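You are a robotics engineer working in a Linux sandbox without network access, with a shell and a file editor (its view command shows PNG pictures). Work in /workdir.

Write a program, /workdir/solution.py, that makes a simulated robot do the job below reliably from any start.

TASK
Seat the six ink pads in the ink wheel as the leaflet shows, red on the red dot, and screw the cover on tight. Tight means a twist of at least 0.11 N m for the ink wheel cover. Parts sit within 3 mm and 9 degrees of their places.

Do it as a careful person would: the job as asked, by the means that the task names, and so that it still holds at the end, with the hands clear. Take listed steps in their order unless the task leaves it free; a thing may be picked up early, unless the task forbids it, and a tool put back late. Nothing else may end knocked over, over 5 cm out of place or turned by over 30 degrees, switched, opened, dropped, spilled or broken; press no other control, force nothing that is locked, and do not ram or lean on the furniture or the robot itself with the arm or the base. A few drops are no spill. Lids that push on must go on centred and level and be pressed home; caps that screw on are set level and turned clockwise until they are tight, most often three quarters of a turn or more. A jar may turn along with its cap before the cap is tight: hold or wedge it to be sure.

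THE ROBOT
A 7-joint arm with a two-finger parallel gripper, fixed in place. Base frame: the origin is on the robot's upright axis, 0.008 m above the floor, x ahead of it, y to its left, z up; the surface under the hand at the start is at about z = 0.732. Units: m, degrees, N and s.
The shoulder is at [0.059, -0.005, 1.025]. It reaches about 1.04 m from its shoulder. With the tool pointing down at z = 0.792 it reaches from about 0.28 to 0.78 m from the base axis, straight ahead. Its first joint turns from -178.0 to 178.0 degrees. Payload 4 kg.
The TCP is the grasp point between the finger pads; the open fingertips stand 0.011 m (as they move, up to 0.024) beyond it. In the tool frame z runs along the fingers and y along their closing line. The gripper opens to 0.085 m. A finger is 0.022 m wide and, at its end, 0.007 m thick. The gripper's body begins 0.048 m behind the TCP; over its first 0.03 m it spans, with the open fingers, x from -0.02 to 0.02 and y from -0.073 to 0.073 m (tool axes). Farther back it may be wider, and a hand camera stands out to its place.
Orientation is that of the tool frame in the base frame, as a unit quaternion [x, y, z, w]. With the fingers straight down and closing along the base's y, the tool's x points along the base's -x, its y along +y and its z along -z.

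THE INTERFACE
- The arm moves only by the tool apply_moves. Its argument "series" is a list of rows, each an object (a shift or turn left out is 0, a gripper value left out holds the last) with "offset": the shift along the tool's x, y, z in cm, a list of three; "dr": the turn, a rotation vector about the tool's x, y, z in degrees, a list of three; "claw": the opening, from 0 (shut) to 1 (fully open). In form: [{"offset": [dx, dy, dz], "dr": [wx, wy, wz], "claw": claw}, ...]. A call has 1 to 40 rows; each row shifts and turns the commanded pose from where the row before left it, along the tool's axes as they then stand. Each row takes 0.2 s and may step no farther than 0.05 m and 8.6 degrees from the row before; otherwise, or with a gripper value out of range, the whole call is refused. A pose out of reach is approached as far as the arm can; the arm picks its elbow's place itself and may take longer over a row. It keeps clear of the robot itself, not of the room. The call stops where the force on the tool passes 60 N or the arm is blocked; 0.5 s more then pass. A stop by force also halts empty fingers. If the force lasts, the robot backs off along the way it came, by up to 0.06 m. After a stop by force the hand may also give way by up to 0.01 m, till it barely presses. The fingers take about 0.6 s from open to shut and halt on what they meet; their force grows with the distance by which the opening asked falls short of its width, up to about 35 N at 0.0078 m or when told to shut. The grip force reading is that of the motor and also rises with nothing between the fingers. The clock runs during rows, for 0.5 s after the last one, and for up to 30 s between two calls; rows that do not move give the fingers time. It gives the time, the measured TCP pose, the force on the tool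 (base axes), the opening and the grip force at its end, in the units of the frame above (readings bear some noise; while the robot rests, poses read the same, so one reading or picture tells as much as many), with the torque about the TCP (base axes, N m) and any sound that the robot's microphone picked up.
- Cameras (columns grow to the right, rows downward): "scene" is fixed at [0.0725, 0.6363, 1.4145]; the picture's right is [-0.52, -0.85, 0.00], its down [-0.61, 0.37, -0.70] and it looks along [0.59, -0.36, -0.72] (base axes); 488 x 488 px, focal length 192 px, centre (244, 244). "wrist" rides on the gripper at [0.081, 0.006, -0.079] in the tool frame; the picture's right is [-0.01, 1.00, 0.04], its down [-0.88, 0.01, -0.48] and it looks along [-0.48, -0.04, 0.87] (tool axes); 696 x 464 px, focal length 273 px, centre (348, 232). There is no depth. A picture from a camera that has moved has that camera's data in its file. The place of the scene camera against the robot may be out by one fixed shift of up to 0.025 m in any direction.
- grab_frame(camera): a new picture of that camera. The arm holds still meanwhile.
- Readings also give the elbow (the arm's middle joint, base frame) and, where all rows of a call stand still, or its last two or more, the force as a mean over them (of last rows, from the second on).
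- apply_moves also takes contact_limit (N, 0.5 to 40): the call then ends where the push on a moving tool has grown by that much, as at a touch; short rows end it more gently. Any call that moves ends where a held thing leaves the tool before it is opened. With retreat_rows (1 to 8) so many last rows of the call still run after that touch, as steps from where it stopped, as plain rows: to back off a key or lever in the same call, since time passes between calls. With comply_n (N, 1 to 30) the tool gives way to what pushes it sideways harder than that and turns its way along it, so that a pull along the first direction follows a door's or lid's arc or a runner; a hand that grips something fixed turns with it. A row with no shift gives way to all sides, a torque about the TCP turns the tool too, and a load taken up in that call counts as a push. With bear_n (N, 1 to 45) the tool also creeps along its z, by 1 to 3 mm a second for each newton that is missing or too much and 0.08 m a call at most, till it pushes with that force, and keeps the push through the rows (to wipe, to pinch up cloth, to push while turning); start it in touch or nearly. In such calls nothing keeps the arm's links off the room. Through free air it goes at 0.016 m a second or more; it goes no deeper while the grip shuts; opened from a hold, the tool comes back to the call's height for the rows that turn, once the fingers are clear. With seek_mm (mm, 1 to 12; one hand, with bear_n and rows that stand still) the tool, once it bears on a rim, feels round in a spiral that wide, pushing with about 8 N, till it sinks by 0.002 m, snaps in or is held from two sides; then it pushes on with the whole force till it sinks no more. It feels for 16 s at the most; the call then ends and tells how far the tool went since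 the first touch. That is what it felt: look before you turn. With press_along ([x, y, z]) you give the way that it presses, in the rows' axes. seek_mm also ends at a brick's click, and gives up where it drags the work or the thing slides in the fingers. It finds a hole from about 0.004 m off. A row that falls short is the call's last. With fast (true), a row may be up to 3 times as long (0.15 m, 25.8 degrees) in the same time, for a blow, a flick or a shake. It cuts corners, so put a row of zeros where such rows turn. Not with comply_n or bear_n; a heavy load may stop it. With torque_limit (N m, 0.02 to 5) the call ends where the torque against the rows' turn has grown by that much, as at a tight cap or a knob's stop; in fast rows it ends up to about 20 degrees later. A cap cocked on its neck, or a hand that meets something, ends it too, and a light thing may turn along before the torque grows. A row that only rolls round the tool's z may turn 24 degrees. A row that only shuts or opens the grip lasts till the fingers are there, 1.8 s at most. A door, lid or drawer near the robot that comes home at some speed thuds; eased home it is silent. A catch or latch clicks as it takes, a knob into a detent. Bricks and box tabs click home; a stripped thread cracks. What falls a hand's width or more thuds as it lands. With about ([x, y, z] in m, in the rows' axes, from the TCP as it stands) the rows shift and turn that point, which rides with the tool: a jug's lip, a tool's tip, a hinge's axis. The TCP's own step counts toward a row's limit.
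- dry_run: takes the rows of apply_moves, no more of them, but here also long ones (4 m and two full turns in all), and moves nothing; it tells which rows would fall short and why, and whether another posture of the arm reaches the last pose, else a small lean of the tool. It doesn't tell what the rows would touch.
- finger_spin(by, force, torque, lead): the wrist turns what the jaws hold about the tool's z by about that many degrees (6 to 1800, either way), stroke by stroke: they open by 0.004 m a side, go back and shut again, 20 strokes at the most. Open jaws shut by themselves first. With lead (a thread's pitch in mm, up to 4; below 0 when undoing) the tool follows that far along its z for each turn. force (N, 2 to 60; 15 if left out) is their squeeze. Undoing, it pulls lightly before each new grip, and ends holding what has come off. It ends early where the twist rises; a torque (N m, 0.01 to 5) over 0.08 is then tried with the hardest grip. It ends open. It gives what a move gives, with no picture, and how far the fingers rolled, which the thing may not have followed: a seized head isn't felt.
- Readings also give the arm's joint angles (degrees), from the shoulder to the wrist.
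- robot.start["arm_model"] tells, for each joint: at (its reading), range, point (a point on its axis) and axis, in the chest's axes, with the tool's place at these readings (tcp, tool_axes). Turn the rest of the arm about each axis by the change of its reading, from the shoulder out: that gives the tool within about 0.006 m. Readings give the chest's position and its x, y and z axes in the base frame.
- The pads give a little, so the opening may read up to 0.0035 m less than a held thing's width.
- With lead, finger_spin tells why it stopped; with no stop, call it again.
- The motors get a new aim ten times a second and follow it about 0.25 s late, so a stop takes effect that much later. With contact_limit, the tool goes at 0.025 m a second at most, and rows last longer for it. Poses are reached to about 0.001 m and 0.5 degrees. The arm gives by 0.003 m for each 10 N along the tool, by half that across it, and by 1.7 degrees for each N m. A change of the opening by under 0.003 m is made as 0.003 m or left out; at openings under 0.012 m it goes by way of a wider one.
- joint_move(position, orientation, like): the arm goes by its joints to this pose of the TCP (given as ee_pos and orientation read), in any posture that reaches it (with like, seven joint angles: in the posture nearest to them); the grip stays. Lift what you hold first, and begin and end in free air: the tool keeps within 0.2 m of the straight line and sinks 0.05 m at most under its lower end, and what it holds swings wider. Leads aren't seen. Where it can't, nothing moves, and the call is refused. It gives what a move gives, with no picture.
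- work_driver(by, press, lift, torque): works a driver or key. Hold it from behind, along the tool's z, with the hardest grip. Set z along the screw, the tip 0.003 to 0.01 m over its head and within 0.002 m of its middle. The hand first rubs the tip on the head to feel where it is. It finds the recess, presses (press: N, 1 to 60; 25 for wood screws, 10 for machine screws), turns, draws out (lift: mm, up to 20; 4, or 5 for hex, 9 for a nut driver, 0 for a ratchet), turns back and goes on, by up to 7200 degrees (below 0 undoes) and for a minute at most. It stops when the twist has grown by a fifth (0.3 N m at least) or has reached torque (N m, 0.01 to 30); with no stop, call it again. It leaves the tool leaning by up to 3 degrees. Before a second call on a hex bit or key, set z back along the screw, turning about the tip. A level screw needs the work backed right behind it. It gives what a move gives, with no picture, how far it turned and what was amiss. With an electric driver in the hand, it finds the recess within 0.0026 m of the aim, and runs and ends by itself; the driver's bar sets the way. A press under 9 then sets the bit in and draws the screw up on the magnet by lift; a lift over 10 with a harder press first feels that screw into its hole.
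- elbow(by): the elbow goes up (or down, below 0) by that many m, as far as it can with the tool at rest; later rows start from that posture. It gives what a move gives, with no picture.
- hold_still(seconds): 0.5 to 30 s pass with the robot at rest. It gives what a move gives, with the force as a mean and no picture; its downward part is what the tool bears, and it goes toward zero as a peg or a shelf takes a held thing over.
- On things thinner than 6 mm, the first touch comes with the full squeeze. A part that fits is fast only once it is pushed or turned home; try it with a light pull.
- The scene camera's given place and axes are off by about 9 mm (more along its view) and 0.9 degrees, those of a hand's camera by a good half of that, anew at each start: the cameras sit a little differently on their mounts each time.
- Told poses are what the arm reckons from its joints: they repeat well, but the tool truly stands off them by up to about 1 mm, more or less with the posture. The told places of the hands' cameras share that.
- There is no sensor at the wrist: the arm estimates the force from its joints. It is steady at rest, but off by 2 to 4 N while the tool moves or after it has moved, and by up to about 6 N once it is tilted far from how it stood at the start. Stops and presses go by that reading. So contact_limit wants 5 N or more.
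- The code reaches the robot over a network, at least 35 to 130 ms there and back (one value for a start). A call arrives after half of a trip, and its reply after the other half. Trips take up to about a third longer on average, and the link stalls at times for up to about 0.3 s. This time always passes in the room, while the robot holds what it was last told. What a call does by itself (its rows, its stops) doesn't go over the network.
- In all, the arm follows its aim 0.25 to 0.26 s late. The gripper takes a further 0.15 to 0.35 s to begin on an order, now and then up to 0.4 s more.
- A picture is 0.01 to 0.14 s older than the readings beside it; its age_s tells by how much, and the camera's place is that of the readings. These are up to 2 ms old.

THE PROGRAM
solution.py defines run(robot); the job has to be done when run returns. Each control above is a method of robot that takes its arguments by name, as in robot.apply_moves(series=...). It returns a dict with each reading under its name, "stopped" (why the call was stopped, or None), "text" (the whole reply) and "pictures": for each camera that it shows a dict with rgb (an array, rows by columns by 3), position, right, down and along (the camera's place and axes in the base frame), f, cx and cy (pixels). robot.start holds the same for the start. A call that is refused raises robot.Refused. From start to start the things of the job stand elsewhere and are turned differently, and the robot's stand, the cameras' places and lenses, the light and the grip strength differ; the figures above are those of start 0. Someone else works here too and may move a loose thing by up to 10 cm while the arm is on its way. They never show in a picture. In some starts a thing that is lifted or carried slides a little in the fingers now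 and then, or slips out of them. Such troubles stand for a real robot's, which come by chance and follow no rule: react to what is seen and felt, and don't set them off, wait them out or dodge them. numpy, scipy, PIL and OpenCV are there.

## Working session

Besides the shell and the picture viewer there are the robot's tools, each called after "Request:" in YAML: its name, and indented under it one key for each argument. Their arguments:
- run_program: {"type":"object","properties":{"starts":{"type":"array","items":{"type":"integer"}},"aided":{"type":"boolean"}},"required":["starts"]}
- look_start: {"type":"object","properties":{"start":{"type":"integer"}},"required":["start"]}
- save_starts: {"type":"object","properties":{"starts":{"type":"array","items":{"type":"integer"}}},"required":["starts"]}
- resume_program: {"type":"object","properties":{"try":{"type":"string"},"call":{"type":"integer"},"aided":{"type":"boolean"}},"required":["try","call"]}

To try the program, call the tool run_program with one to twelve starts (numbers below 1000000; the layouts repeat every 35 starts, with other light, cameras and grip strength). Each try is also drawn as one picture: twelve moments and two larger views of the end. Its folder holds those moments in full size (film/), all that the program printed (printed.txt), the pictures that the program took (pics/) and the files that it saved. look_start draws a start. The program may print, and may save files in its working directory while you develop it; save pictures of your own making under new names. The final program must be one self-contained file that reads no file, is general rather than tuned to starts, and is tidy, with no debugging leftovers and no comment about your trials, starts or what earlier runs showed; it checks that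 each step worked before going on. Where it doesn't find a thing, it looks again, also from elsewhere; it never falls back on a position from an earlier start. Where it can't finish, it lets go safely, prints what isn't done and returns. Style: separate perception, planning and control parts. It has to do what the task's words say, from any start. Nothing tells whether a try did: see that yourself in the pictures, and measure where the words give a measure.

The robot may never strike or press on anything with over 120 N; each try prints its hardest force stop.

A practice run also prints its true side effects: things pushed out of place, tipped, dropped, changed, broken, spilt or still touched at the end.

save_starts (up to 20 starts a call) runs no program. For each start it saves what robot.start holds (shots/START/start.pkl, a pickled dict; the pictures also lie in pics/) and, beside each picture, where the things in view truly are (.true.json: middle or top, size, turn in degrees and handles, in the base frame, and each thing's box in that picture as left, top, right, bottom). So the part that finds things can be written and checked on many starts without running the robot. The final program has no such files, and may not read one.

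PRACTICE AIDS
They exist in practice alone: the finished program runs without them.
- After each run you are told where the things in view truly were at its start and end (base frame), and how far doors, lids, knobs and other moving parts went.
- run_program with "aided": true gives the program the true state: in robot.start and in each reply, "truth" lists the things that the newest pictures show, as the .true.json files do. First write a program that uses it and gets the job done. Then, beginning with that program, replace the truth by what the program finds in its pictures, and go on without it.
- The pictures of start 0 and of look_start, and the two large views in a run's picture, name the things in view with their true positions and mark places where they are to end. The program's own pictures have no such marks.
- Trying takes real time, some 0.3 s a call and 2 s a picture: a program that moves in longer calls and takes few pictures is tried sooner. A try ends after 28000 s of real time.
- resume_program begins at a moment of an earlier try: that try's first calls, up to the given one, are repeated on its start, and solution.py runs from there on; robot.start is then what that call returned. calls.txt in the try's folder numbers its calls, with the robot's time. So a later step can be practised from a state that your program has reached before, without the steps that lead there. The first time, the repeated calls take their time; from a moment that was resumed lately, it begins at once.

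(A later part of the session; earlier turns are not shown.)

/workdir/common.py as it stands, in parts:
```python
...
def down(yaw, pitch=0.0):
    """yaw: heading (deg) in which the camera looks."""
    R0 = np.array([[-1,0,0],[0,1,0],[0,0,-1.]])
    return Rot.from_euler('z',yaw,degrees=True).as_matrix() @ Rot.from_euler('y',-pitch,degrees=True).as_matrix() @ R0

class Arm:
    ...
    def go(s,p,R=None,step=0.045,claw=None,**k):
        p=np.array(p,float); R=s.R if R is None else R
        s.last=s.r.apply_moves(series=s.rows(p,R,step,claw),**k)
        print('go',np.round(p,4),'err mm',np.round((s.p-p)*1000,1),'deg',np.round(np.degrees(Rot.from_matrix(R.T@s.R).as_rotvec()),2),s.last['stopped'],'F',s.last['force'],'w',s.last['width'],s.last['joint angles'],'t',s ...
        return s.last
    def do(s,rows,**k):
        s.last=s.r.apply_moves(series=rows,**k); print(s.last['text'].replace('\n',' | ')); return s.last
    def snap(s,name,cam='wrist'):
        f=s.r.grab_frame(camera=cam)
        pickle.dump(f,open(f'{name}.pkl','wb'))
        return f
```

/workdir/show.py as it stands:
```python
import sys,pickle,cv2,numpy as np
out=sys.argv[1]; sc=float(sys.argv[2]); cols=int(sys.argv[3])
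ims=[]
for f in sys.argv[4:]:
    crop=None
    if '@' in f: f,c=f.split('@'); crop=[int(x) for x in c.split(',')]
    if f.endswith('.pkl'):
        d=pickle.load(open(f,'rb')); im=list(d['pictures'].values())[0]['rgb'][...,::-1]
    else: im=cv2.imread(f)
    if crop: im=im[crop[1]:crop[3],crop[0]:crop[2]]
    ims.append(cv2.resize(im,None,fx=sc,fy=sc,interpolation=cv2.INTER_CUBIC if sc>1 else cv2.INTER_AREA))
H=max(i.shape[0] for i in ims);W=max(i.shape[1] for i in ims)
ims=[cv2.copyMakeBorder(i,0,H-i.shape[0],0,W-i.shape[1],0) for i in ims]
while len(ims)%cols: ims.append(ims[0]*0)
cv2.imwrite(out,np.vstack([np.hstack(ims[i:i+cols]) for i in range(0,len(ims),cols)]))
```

View /workdir/pics/a.png

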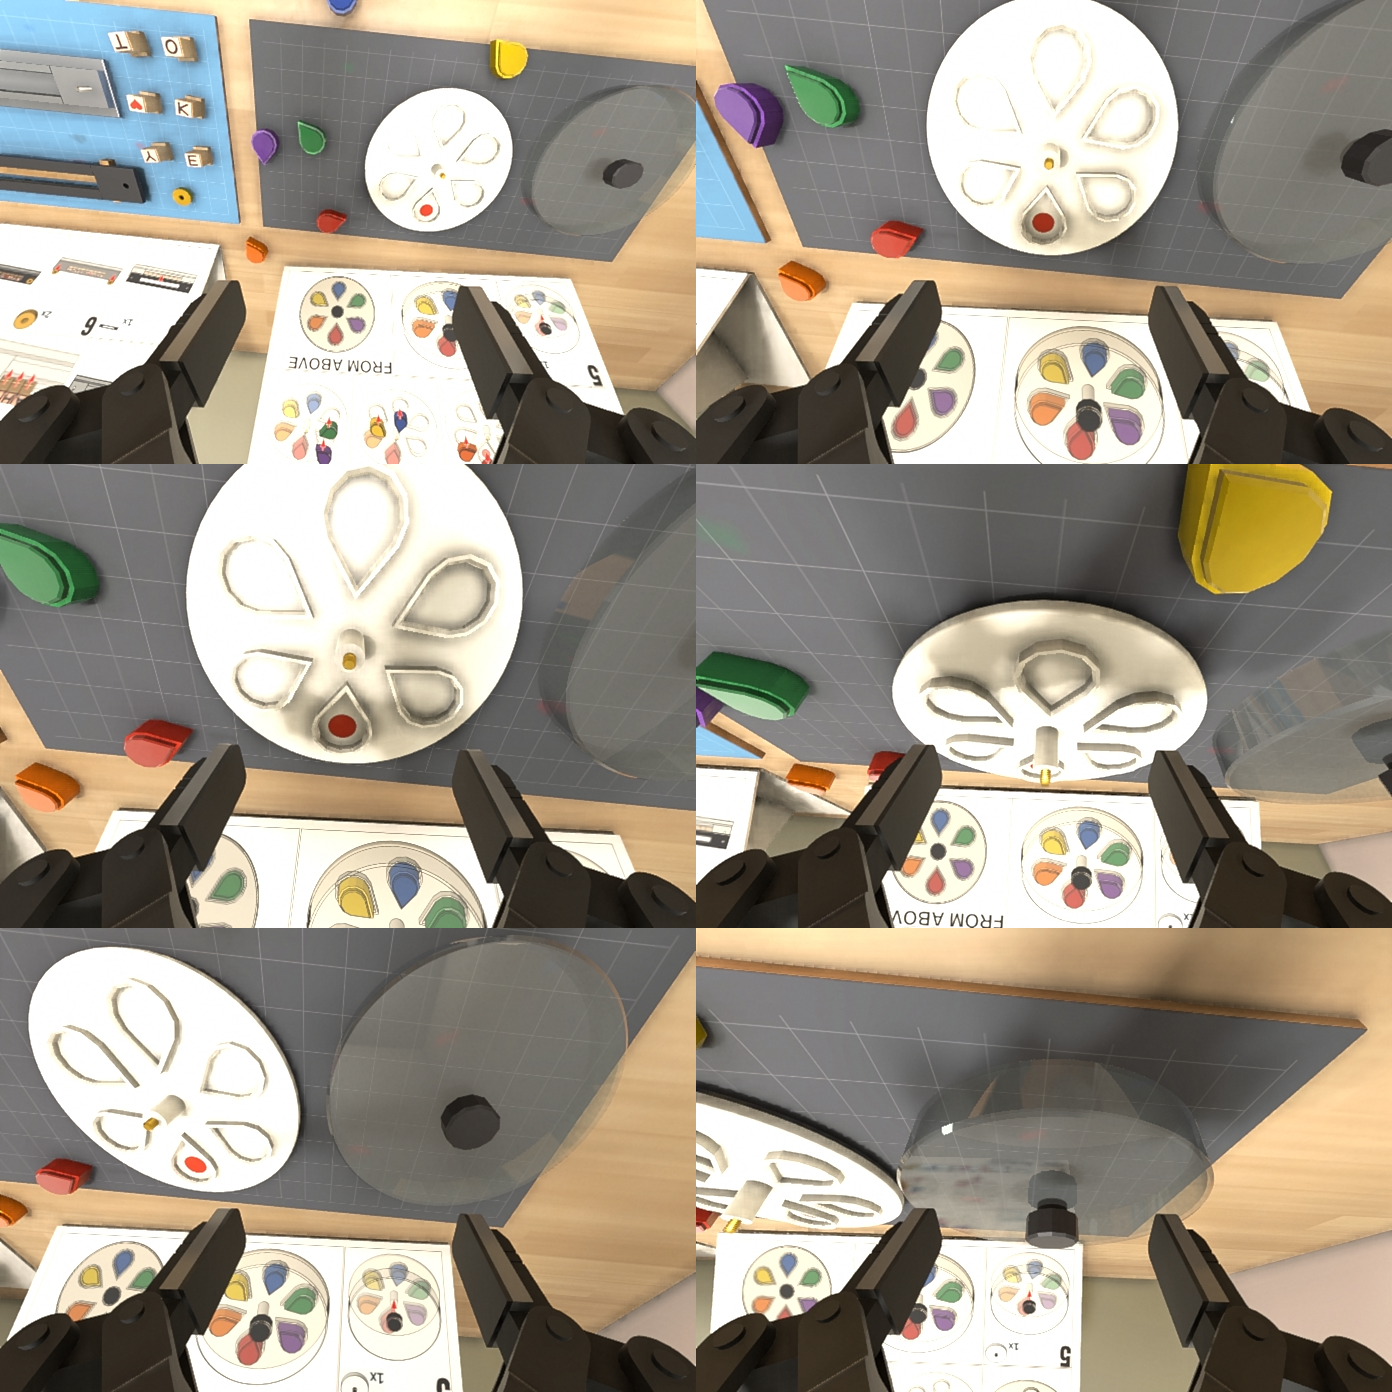

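View /workdir/pics/b.png

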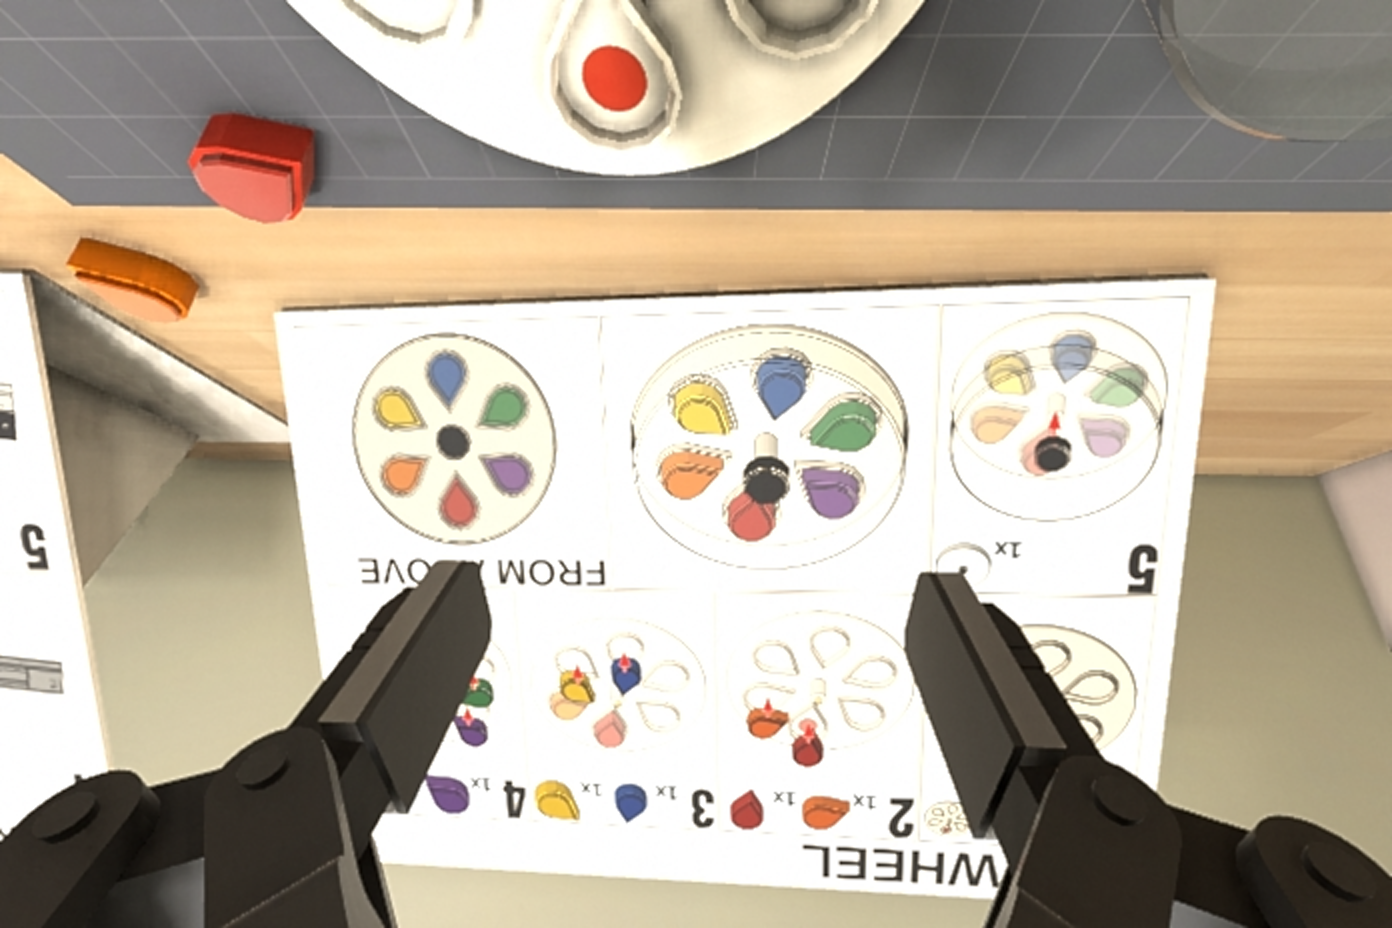

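View /workdir/pics/c.png

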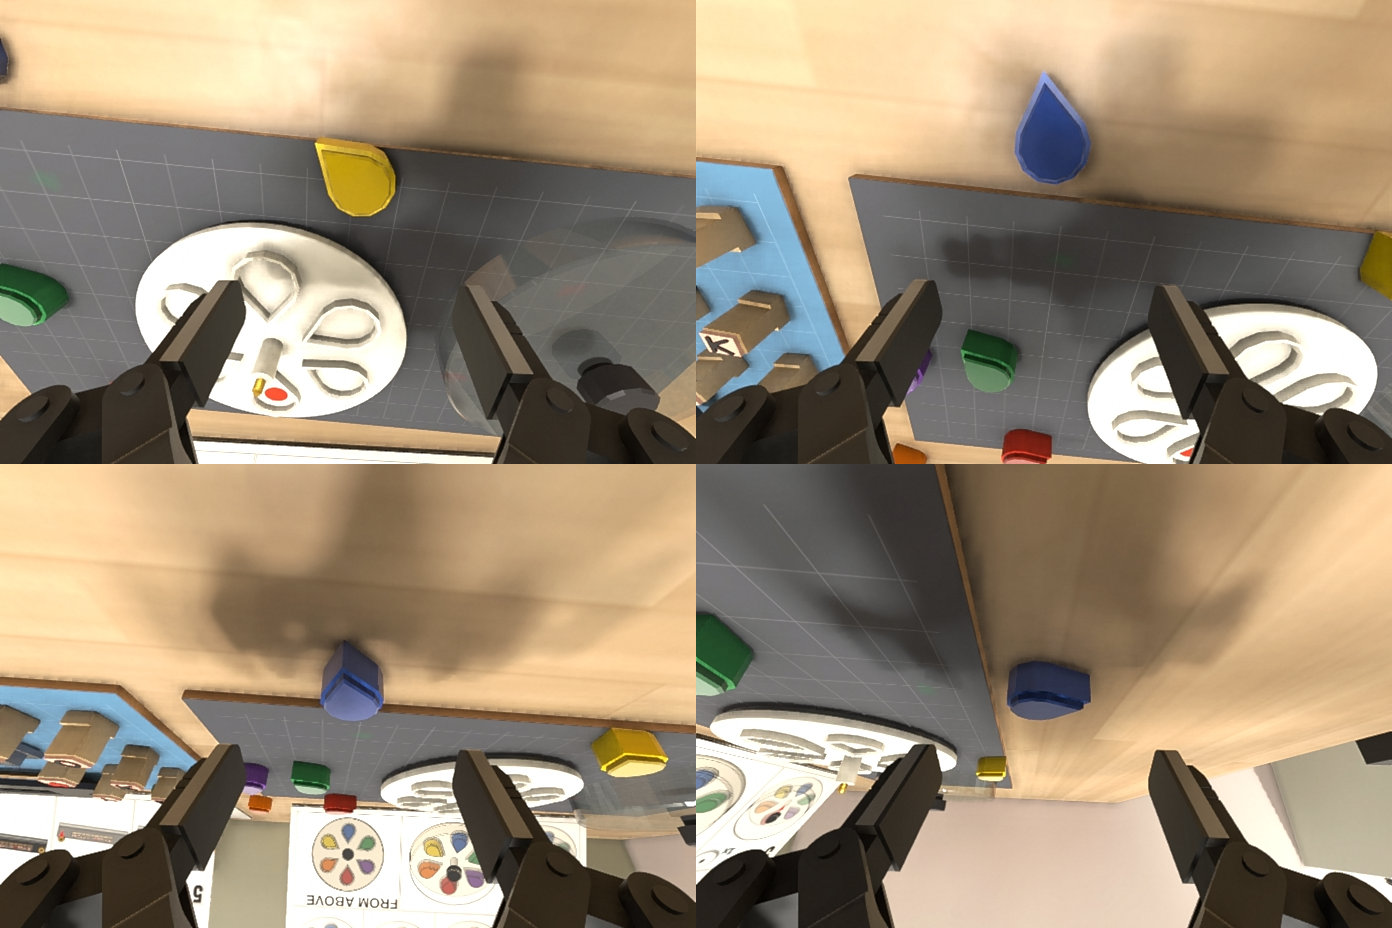

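```bash
cd /workdir; cat >> common.py <<'E'
    def jm(s,p,R,q7=None):
        p=np.array(p,float)
        if not hasattr(s,'kin'): s.kin=Kin(s.r.start)
        q,e=s.kin.ik(p,R)
        try:
            s.last=s.r.joint_move(position=p.tolist(),orientation=Rot.from_matrix(R).as_quat().tolist(),like=q.tolist())
        except s.r.Refused as ex:
            print('refused',ex,q,e); return None
        print('jm',np.round(p,4),'err mm',np.round((s.p-p)*1000,1),'deg',np.round(np.degrees(Rot.from_matrix(R.T@s.R).as_rotvec()),2),s.last['stopped'],'F',s.last['force'],np.round(q),s.last['joint angles'],'t',s.last['t'])
        return s.last

class Kin:
    def __init__(s,start):
        m=start['arm_model']; c=np.array(start['chest position']); A=np.array(start['chest axes']).T
        s.at=np.array(m['at']); s.pt=np.array(m['point'])@A.T+c; s.ax=np.array(m['axis'])@A.T
        s.ax/=np.linalg.norm(s.ax,axis=1)[:,None]
        s.tcp=A@np.array(m['tcp'])+c; s.R=Rot.from_matrix(A@np.array(m['tool_axes']).T).as_matrix(); s.range=np.array(m['range'])
    def fk(s,q):
        Rs=Rot.from_rotvec(s.ax*np.radians(q-s.at)[:,None]).as_matrix()
        R=np.eye(3);t=np.zeros(3);P=[];A=[]
        for i in range(7):
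            P.append(R@s.pt[i]+t);A.append(R@s.ax[i])
            t=R@(s.pt[i]-Rs[i]@s.pt[i])+t;R=R@Rs[i]
        return R@s.tcp+t,R@s.R,np.array(P),np.array(A)
    def ik(s,p,R):
        w=p-0.31*R[:,2]-s.pt[1]
        az=np.degrees(np.arctan2(w[1],w[0])); yaw=np.degrees(np.arctan2(-R[1,0],-R[0,0]))
        q=np.array([az,40,0,70,0,70,(yaw-az)%360-180.])
        free=[0,1,3,4,5,6]
        for it in range(60):
            x,Rx,P,A=s.fk(q)
            e=np.r_[p-x,0.3*Rot.from_matrix(R@Rx.T).as_rotvec()]
            if np.linalg.norm(e)<1e-5:break
            J=np.vstack([np.cross(A,x-P).T,0.3*A.T])[:,free]
            d=np.degrees(np.linalg.solve(J.T@J+1e-5*np.eye(6),J.T@e))
            q[free]+=d*min(1,20/np.abs(d).max())
            q[3]=max(q[3],3)
        q[6]=(q[6]+180)%360-180
        return q,np.linalg.norm(e)
E
cat > t.py <<'E'
from common import *
np.set_printoptions(precision=4,suppress=True,linewidth=200)
s=pickle.load(open('shots/0/start.pkl','rb'));k=Kin(s)
for i in (1,2,3,12,16):
    t=pickle.load(open(f'shots/{i}/start.pkl','rb'))
    print(k.fk(np.array(t['joint angles']))[0]-t['ee_pos'])
print(k.fk(np.zeros(7)))
for yaw in (0,90,180,-90): print(k.ik(np.array([.625,.204,.85]),down(yaw)))
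E
python3 t.py
cat > exp2.py <<'E'
import time
def run(robot):
    a=Arm(robot)
    T=robot.start['truth']
    B=[t for t in T if t['name']=='ink wheel base'][0]; C=[t for t in T if t['name']=='ink wheel cover'][0]
    b=np.array(B['centre']);c=np.array(C['centre'])
    def at(yaw,back,z,pitch=0,c=b):
        return [c[0]+back*np.cos(np.radians(yaw)),c[1]+back*np.sin(np.radians(yaw)),z],down(yaw,pitch)
    a.jm([0.55,0.1,1.0],down(-40))
    i=0
    for yaw,back,z,pitch in [(-30,0.03,0.95,0),(-30,0.03,0.84,0),(-30,0.03,0.86,-20),(-100,0.03,0.84,0),(-100,0.0,0.86,15),(-170,0.04,0.85,0),(120,0.03,0.84,0),(120,0.03,0.92,0),(60,0.03,0.84,0),(60,0.05,0.86,-20)]:
        if a.jm(*at(yaw,back,z,pitch)): a.snap(f'w{i}'); pickle.dump(a.last,open(f'r{i}.pkl','wb'))
        i+=1
    p,R=at(90,0,0.85)
    a.jm(p,R)
    for k in range(3): a.go(p,R)
    for d in ([0.03,0,0],[0.03,0,0],[0.03,0,0],[-0.03,0,0],[-0.03,0,0],[0,0.03,0],[0,0.03,0],[0,-0.03,0],[0,0,0],[0,0,0],[0,0,2],[0,0,0],[0,0,-2],[0,0,0]):
        p0=a.p;a.last=robot.apply_moves(series=[{'offset':d}]);print(d,np.round(a.R.T@(a.p-p0)*1000,2),np.round((a.p-p)*1000,2),a.last['orientation'],a.last['force'])
    i=0
    for yaw,back,z,pitch in [(90,0.06,0.83,0),(90,-0.03,0.80,35),(50,-0.03,0.79,50),(130,0.02,0.83,0)]:
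        if a.jm(*at(yaw,back,z,pitch,c)): a.snap(f'c{i}')
        i+=1
    p=np.array([0.448,0.086,0.742]);i=0
    a.jm(*at(130,0,0.9,0,p))
    for yaw,back,z,pitch in [(130,0.06,0.79,0),(130,0,0.78,0),(60,0.02,0.78,0),(-170,0.02,0.78,0),(-80,0.02,0.78,0),(-80,-0.02,0.78,40)]:
        if a.jm(*at(yaw,back,z,pitch,p)): a.snap(f'p{i}')
        i+=1
    a.jm([0.25,0.45,1.15],down(-30));a.snap('s0','scene')
    a.jm([0.25,0.45,1.15],down(-120));a.snap('s1','scene')
    a.do([{'claw':0.4}]);a.snap('s2','scene');a.snap('f1')
    a.do([{'claw':0.0}]);a.snap('f0')
E
cat common.py exp2.py > solution.py
```

```text
[0.0004 0.0002 0.    ]
[ 0.0001  0.0001 -0.0002]
[0.0001 0.0002 0.0001]
[ 0.0006 -0.0006  0.0002]
[0.0005 0.     0.0002]
(array([0.0601, 0.0013, 2.0693]), array([[-1.    ,  0.0001,  0.0001],
       [-0.0001, -1.    ,  0.    ],
       [ 0.0001,  0.    ,  1.    ]]), array([[ 0.0601, -0.0001,  0.8963],
       [ 0.0601, -0.0054,  1.0247],
       [ 0.06  , -0.0118,  1.2351],
       [ 0.0601, -0.0055,  1.4454],
       [ 0.06  ,  0.0009,  1.6539],
       [ 0.0601,  0.0011,  1.7598],
       [ 0.0601,  0.0013,  1.9272]]), array([[ 0.    ,  0.    ,  1.    ],
       [-0.    ,  1.    ,  0.    ],
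       [ 0.0001, -0.    , -1.    ],
       [-0.    ,  1.    , -0.    ],
       [-0.    , -0.0001, -1.    ],
       [-0.0001,  1.    , -0.    ],
       [-0.0001, -0.    , -1.    ]]))
(array([ 19.737 ,  49.2988,   0.    ,  67.063 ,   0.0034,  63.6348, 160.262 ]), np.float64(5.4477038767753725e-08))
(array([  19.7343,   49.2973,    0.    ,   67.066 ,    0.0034,   63.6332, -109.7353]), np.float64(5.445944763101158e-08))
(array([ 19.7333,  49.3011,   0.    ,  67.0581,   0.0034,  63.6374, -19.7343]), np.float64(5.4521952178214635e-08))
(array([19.7359, 49.3025,  0.    , 67.0551,  0.0034, 63.639 , 70.263 ]), np.float64(5.4539577835460854e-08))
```

Request:
run_program:
  starts: [0]
  aided: true

```text
start 0: the program ran to its end; ended at 132 s after 69 calls; force stops 0; side effects: none; picture: runs/005_start0/film.png
truly, at the start (base frame, m): ink wheel base middle [0.625, 0.204, 0.761], turned -95.0 degrees; petal ink pad middle [0.701, 0.07, 0.749], turned -165.0 degrees; petal ink pad middle [0.507, 0.257, 0.749], turned -43.0 degrees; petal ink pad middle [0.448, 0.086, 0.742], turned -82.0 degrees; petal ink pad middle [0.587, 0.047, 0.749], turned -55.0 degrees; petal ink pad middle [0.6, -0.01, 0.749], turned 82.0 degrees; ink wheel cover middle [0.621, 0.403, 0.763], turned 91.0 degrees; type holder middle [0.525, -0.316, 0.755], turned -95.0 degrees; letter t block middle [0.493, -0.136, 0.754], turned -86.0 degrees; heart block middle [0.55, -0.141, 0.754], turned -98.0 degrees; project board middle [0.567, -0.32, 0.735], turned -95.0 degrees; clamp frame middle [0.639, -0.326, 0.754], turned -95.0 degrees; letter y block middle [0.607, -0.146, 0.754], turned -89.0 degrees; letter o block middle [0.498, -0.083, 0.754], turned -91.0 degrees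; frame rest middle [0.639, -0.326, 0.744], turned -95.0 degrees; letter k block middle [0.555, -0.088, 0.754], turned -102.0 degrees
truly, at the end (base frame, m): ink wheel base middle [0.625, 0.204, 0.761], turned -95.0 degrees; petal ink pad middle [0.701, 0.07, 0.749], turned -165.0 degrees; petal ink pad middle [0.507, 0.257, 0.749], turned -43.0 degrees; petal ink pad middle [0.436, 0.085, 0.742], turned -84.0 degrees; petal ink pad middle [0.587, 0.047, 0.749], turned -55.0 degrees; petal ink pad middle [0.6, -0.01, 0.749], turned 82.0 degrees; ink wheel cover middle [0.621, 0.403, 0.763], turned 91.0 degrees
 0.  49. -62.] [12.8, 22.0, 0.6, 108.7, -0.2, 49.1, -62.0] t 93.9
jm [0.4094 0.132  0.79  ] err mm [-0.2 -0.3  0.3] deg [ 0.1   0.21 -0.1 ] None F [1.7, 0.2, 1.5] [ 20.  33.   0. 120.   0.  28. -71.] [21.2, 32.8, 0.8, 119.8, -0.7, 27.3, -69.8] t 96.0
jm [0.448 0.086 0.78 ] err mm [-0.1 -0.2 -0.8] deg [ 0.1  -0.05 -0.1 ] None F [0.2, 0.6, 2.9] [ 12.  36.   0. 115.   0.  29. -62.] [12.4, 36.0, 0.1, 115.6, -0.1, 28.4, -62.2] t 97.3
jm [0.458  0.1033 0.78  ] err mm [ 0.1 -0.2  0.2] deg [-0.06  0.1  -0.26] None F [0.8, 0.5, 1.1] [  14.   37.    0.  113.    0.   30. -134.] [16.6, 36.9, 3.1, 112.8, -3.5, 30.5, -130.8] t 101.8
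jm [0.4283 0.0825 0.78  ] err mm [ 0.3 -0.   0.1] deg [-0.24  0.09  0.36] None F [-0.2, 1.2, 0.9] [ 12.  34.   0. 119.   0.  26.  -2.] [12.1, 34.5, -0.6, 119.3, 1.4, 26.1, -4.2] t 109.2
jm [0.4515 0.0663 0.78  ] err mm [-0.2  0.4  0.2] deg [-0.07 -0.09  0.02] None F [1.2, -0.1, 1.3] [  9.  36.   0. 116.   0.  29.  91.] [10.1, 35.8, 0.8, 115.7, -0.8, 28.4, 91.1] t 114.9
jm [0.4445 0.1057 0.78  ] err mm [-0.2  0.  -0.3] deg [0.19 0.36 0.1 ] None F [0.0, 1.3, 2.8] [ 41.  50.   0. 104.  41.  58.  27.] [40.6, 49.4, 0.4, 103.6, 40.4, 57.2, 27.9] t 119.1
jm [0.25 0.45 1.15] err mm [0.  0.5 0.2] deg [-0.14 -0.08  0.13] None F [1.5, -0.7, 0.7] [ 67.  25.   0.  55.   0. 100.  83.] [65.7, 25.2, -2.5, 54.9, 1.1, 99.9, 82.2] t 122.9
jm [0.25 0.45 1.15] err mm [ 0.3 -0.4  0. ] deg [ 0.21 -0.14 -0.26] None F [-0.7, 1.0, 1.0] [ 67.  25.   0.  55.   0. 100.  -7.] [66.4, 25.2, -0.7, 54.9, 0.1, 100.0, -6.8] t 128.3
t: 129.9 | ee_pos: [0.2503, 0.4496, 1.15] | orientation: [0.865, 0.502, -0.002, -0.001] | force: [-0.7, 1.0, 1.1] | mean force: [-0.76, 0.91, 1.22] | wrist_torque: [-0.28, -0.1, 0.05] | width: 0.0346 | finger_force: 0.1 | joint angles: [66.4, 25.2, -0.7, 54.9, 0.1, 100.0, -6.8] | elbow: [0.137, 0.1621, 1.406] | joints allow a turn about the tool's z of: [180.0, -200.0] | chest position: [0.0001, -0.0001, 1.0247] | chest axes: [[1.0, 0.0, 0.0], [0.0, 1.0, 0.0], [0.0, 0.0, 1.0]]
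t: 131.5 | ee_pos: [0.2503, 0.4496, 1.1499] | orientation: [0.865, 0.502, -0.002, -0.001] | force: [-0.8, 0.9, 1.3] | mean force: [-0.8, 0.9, 1.24] | wrist_torque: [-0.28, -0.13, 0.05] | width: 0.0 | finger_force: 28.0 | joint angles: [66.4, 25.2, -0.7, 54.9, 0.1, 100.0, -6.8] | elbow: [0.137, 0.1621, 1.406] | joints allow a turn about the tool's z of: [180.0, -200.0] | chest position: [0.0001, -0.0001, 1.0247] | chest axes: [[1.0, 0.0, 0.0], [0.0, 1.0, 0.0], [0.0, 0.0, 1.0]]
```

```bash
cd /workdir; ls runs; cut -c1-220 runs/005*/printed.txt | head -28
```

```text
002_start1
004_start0
005_start0
jm [0.55 0.1  1.  ] err mm [0.1 0.6 0.1] deg [ 0.22 -0.08  0.24] None F [1.3, 0.7, 2.1] [ 11.  28.   0.  78.   0.  74. 129.] [10.7, 28.2, -1.4, 77.7, 0.9, 74.3, 127.6] t 14.0
jm [0.651 0.189 0.95 ] err mm [ 0.   0.6 -0.8] deg [0.03 0.11 0.27] None F [0.9, 1.0, 1.9] [ 18.  47.   0.  52.   0.  81. 132.] [18.0, 47.5, 1.0, 51.7, -0.8, 80.9, 132.5] t 15.9
jm [0.651 0.189 0.84 ] err mm [ 0.  -0.2 -0.5] deg [ 0.03  0.11 -0.2 ] None F [2.9, 2.1, 3.9] [ 18.  53.   0.  62.   0.  65. 132.] [17.4, 52.7, -0.3, 61.8, 0.2, 65.5, 132.5] t 17.6
jm [0.651 0.189 0.86 ] err mm [-0.1  0.1 -0.8] deg [ 0.04 -0.11  0.25] None F [0.6, -1.1, 0.1] [ 11.  66.   0.  32. -13.  97. 139.] [11.1, 66.2, -0.6, 32.0, -12.5, 96.9, 138.5] t 20.1
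jm [0.6198 0.1745 0.84  ] err mm [0.3 0.2 0.1] deg [ 0.16 -0.01  0.14] None F [1.5, 1.4, 1.3] [17. 48.  0. 72.  0. 60. 63.] [17.6, 48.3, 1.0, 71.3, -1.0, 60.6, 63.4] t 24.9
jm [0.625 0.204 0.86 ] err mm [-0.1  0.5 -0.1] deg [-0.16  0.34 -0.17] None F [1.7, 0.1, 2.3] [26. 56.  0. 53. 12. 80. 51.] [25.8, 55.4, -0.2, 54.0, 12.3, 79.5, 51.0] t 26.8
jm [0.5856 0.1971 0.85  ] err mm [-0.3 -0.2 -0.2] deg [ 0.22  0.13 -0.21] None F [2.4, 1.5, 3.6] [ 20.  44.   0.  77.   0.  58. -10.] [20.8, 44.3, 0.9, 77.7, -1.0, 57.9, -9.4] t 30.8
jm [0.61 0.23 0.84] err mm [-0.2 -0.3  0.2] deg [-0.06 -0.1  -0.25] None F [0.8, -0.2, 2.3] [ 23.  49.   0.  69.   0.  62. -83.] [23.1, 49.3, 1.1, 69.1, -1.1, 61.6, -81.6] t 35.2
jm [0.61 0.23 0.92] err mm [0.2 0.1 0.3] deg [ 0.1  -0.06 -0.25] None F [1.6, 1.1, 0.6] [ 23.  45.   0.  63.   0.  73. -83.] [23.3, 44.6, 1.6, 62.8, -1.3, 72.5, -81.5] t 36.7
jm [0.64 0.23 0.84] err mm [0.4 0.4 0.2] deg [-0.26 -0.02 -0.1 ] None F [0.5, 0.6, 2.2] [  22.   53.    0.   61.    0.   66. -142.] [22.3, 53.2, 1.8, 60.6, -1.7, 66.3, -140.3] t 40.6
jm [0.65   0.2473 0.86  ] err mm [-1.4 -0.6 -0.5] deg [-0.03 -0.34 -0.06] None F [-0.5, 2.7, 3.8] [  28.  116.    0.    3.   39.  169. -111.] [28.1, 81.3, -102.4, 1.9, 112.9, 116.0, -146.5] t 47.7
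jm [0.625 0.204 0.85 ] err mm [ 0.  -0.4  0. ] deg [ 0.16 -0.   -0.08] None F [-0.1, 3.1, 1.7] [  20.   49.    0.   67.    0.   64. -110.] [19.6, 49.2, -0.3, 67.4, 0.3, 63.3, -109.8] t 54.2
go [0.625 0.204 0.85 ] err mm [ 0.  -0.1  0. ] deg [ 0.16 -0.   -0.08] None F [0.1, 3.0, 1.5] w 0.0851 [19.6, 49.2, -0.3, 67.3, 0.4, 63.3, -109.8] t 55.0 []
go [0.625 0.204 0.85 ] err mm [-0.2  0.3  0.3] deg [-0.16 -0.16  0.32] None F [1.1, 3.3, 1.4] w 0.0851 [19.4, 49.4, -0.4, 66.8, 0.0, 63.9, -110.0] t 55.9 []
go [0.625 0.204 0.85 ] err mm [ 0.3  0.1 -0.4] deg [-0.49  0.16 -0.16] None F [-0.3, 3.1, -0.2] w 0.0851 [19.6, 49.8, -0.3, 66.2, 0.3, 64.6, -109.8] t 56.7 []
[0.03, 0, 0] [0. 0. 0.] [ 0.3  0.1 -0.4] [0.708, -0.706, -0.002, 0.004] [-0.3, 3.0, -0.1]
[0.03, 0, 0] [ 0.   0.  -0.1] [ 0.3  0.1 -0.3] [0.708, -0.706, -0.002, 0.004] [0.0, 2.9, 0.0]
[0.03, 0, 0] [ 0.8   0.6  -0.09] [-0.3 -0.7 -0.2] [0.708, -0.706, -0.002, 0.004] [-0.6, 1.7, 0.8]
[-0.03, 0, 0] [-0.1 -0.  -0. ] [-0.3 -0.6 -0.2] [0.708, -0.706, -0.002, 0.004] [-0.7, 1.7, 1.0]
[-0.03, 0, 0] [-0.9  -0.6   0.19] [ 0.3  0.3 -0.4] [0.708, -0.706, -0.002, 0.004] [-0.7, 2.2, 0.5]
[0, 0.03, 0] [ 0.2 -0.1 -0.1] [ 0.4  0.1 -0.3] [0.708, -0.706, -0.002, 0.004] [-0.7, 2.4, 0.8]
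[0, 0.03, 0] [-0.1  0.  -0.1] [ 0.4  0.2 -0.2] [0.708, -0.706, -0.002, 0.004] [-0.6, 2.8, 0.8]
[0, -0.03, 0] [ 0.1 -0.   0.1] [ 0.4  0.1 -0.3] [0.708, -0.706, -0.002, 0.004] [-0.5, 2.5, 1.0]
[0, 0, 0] [-0.1 -0.  -0. ] [ 0.4  0.2 -0.3] [0.708, -0.706, -0.002, 0.004] [-0.7, 2.4, 0.9]
[0, 0, 0] [0.1 0.  0. ] [ 0.4  0.1 -0.3] [0.708, -0.706, -0.002, 0.004] [-0.4, 2.1, 0.7]
[0, 0, 2] [ 0.07  0.52 19.6 ] [ -0.2   0.  -19.9] [0.708, -0.706, -0.001, 0.002] [1.4, 1.1, 2.2]
[0, 0, 0] [ 0.1 -0.   0.4] [ -0.2  -0.1 -20.3] [0.708, -0.706, -0.001, 0.002] [1.5, 1.1, 2.1]
[0, 0, -2] [ -0.17   0.18 -19.4 ] [-0.3  0.1 -0.9] [0.708, -0.706, -0.001, 0.002] [1.3, -0.9, 0.8]
```

```bash
cd /workdir; R=runs/005_start0; sed -n 29,36p $R/printed.txt | cut -c1-250; ls $R/*.pkl | tr '\n' ' '; python3 show.py pics/a.png 1 2 $R/c?.pkl $R/f1.pkl $R/f0.pkl; python3 show.py pics/b.png 1 3 $R/s?.pkl; ls $R/film
```

```text
[0, 0, 0] [ 0.  -0.2 -0.3] [-0.1  0.1 -0.6] [0.708, -0.706, -0.001, 0.002] [1.2, -0.8, 1.5]
jm [0.621 0.463 0.83 ] err mm [-0.3 -0.5 -0.5] deg [-0.   -0.16 -0.08] None F [0.8, 2.5, 2.3] [  39.   82.    0.    3.    0.  101. -129.] [39.3, 80.1, -1.7, 2.3, 1.5, 97.5, -129.3] t 71.7
jm [0.621 0.373 0.8  ] err mm [0.4 0.4 0. ] deg [-0.15  0.03 -0.21] None F [1.2, 2.6, -1.0] [ 19.  57.   0.  73. -47.  48. -77.] [19.0, 57.1, -0.2, 72.6, -46.4, 48.2, -77.7] t 75.7
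jm [0.6017 0.38   0.79  ] err mm [ 0.1 -0.4  0.2] deg [-0.07 -0.31 -0.04] None F [0.3, 2.8, 0.2] [  27.   52.    0.  108. -146.   33.  -14.] [27.7, 51.9, 1.4, 108.7, -145.2, 33.6, -15.6] t 81.6
jm [0.6081 0.4183 0.83  ] err mm [-0.4 -0.2 -0.3] deg [ 0.11 -0.3   0.05] None F [1.5, 1.2, 1.1] [ 37.  65.   0.  36.   0.  78. -87.] [37.3, 64.9, 0.5, 36.9, -0.8, 78.2, -86.9] t 89.8
jm [0.448 0.086 0.9  ] err mm [-0.4 -0.3  0. ] deg [ 0.1   0.21 -0.1 ] None F [-2.0, 1.5, 1.6] [ 12.  22.   0. 108.   0.  49. -62.] [12.8, 22.0, 0.6, 108.7, -0.2, 49.1, -62.0] t 93.9
jm [0.4094 0.132  0.79  ] err mm [-0.2 -0.3  0.3] deg [ 0.1   0.21 -0.1 ] None F [1.7, 0.2, 1.5] [ 20.  33.   0. 120.   0.  28. -71.] [21.2, 32.8, 0.8, 119.8, -0.7, 27.3, -69.8] t 96.0
jm [0.448 0.086 0.78 ] err mm [-0.1 -0.2 -0.8] deg [ 0.1  -0.05 -0.1 ] None F [0.2, 0.6, 2.9] [ 12.  36.   0. 115.   0.  29. -62.] [12.4, 36.0, 0.1, 115.6, -0.1, 28.4, -62.2] t 97.3
runs/005_start0/c0.pkl runs/005_start0/c1.pkl runs/005_start0/c2.pkl runs/005_start0/c3.pkl runs/005_start0/f0.pkl runs/005_start0/f1.pkl runs/005_start0/p0.pkl runs/005_start0/p1.pkl runs/005_start0/p2.pkl runs/005_start0/p3.pkl runs/005_start0/p4.pkl runs/005_start0/p5.pkl runs/005_start0/r0.pkl runs/005_start0/r1.pkl runs/005_start0/r2.pkl runs/005_start0/r3.pkl runs/005_start0/r4.pkl runs/005_start0/r5.pkl runs/005_start0/r6.pkl runs/005_start0/r7.pkl runs/005_start0/r8.pkl runs/005_start0/r9.pkl runs/005_start0/s0.pkl runs/005_start0/s1.pkl runs/005_start0/s2.pkl runs/005_start0/w0.pkl runs/005_start0/w1.pkl runs/005_start0/w2.pkl runs/005_start0/w3.pkl runs/005_start0/w4.pkl runs/005_start0/w5.pkl runs/005_start0/w6.pkl runs/005_start0/w7.pkl runs/005_start0/w8.pkl runs/005_start0/w9.pkl 00_0s.png
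01_20s.png
02_35s.png
03_48s.png
04_60s.png
05_72s.png
06_82s.png
07_96s.png
08_109s.png
09_123s.png
10_128s.png
11_132s.png
```

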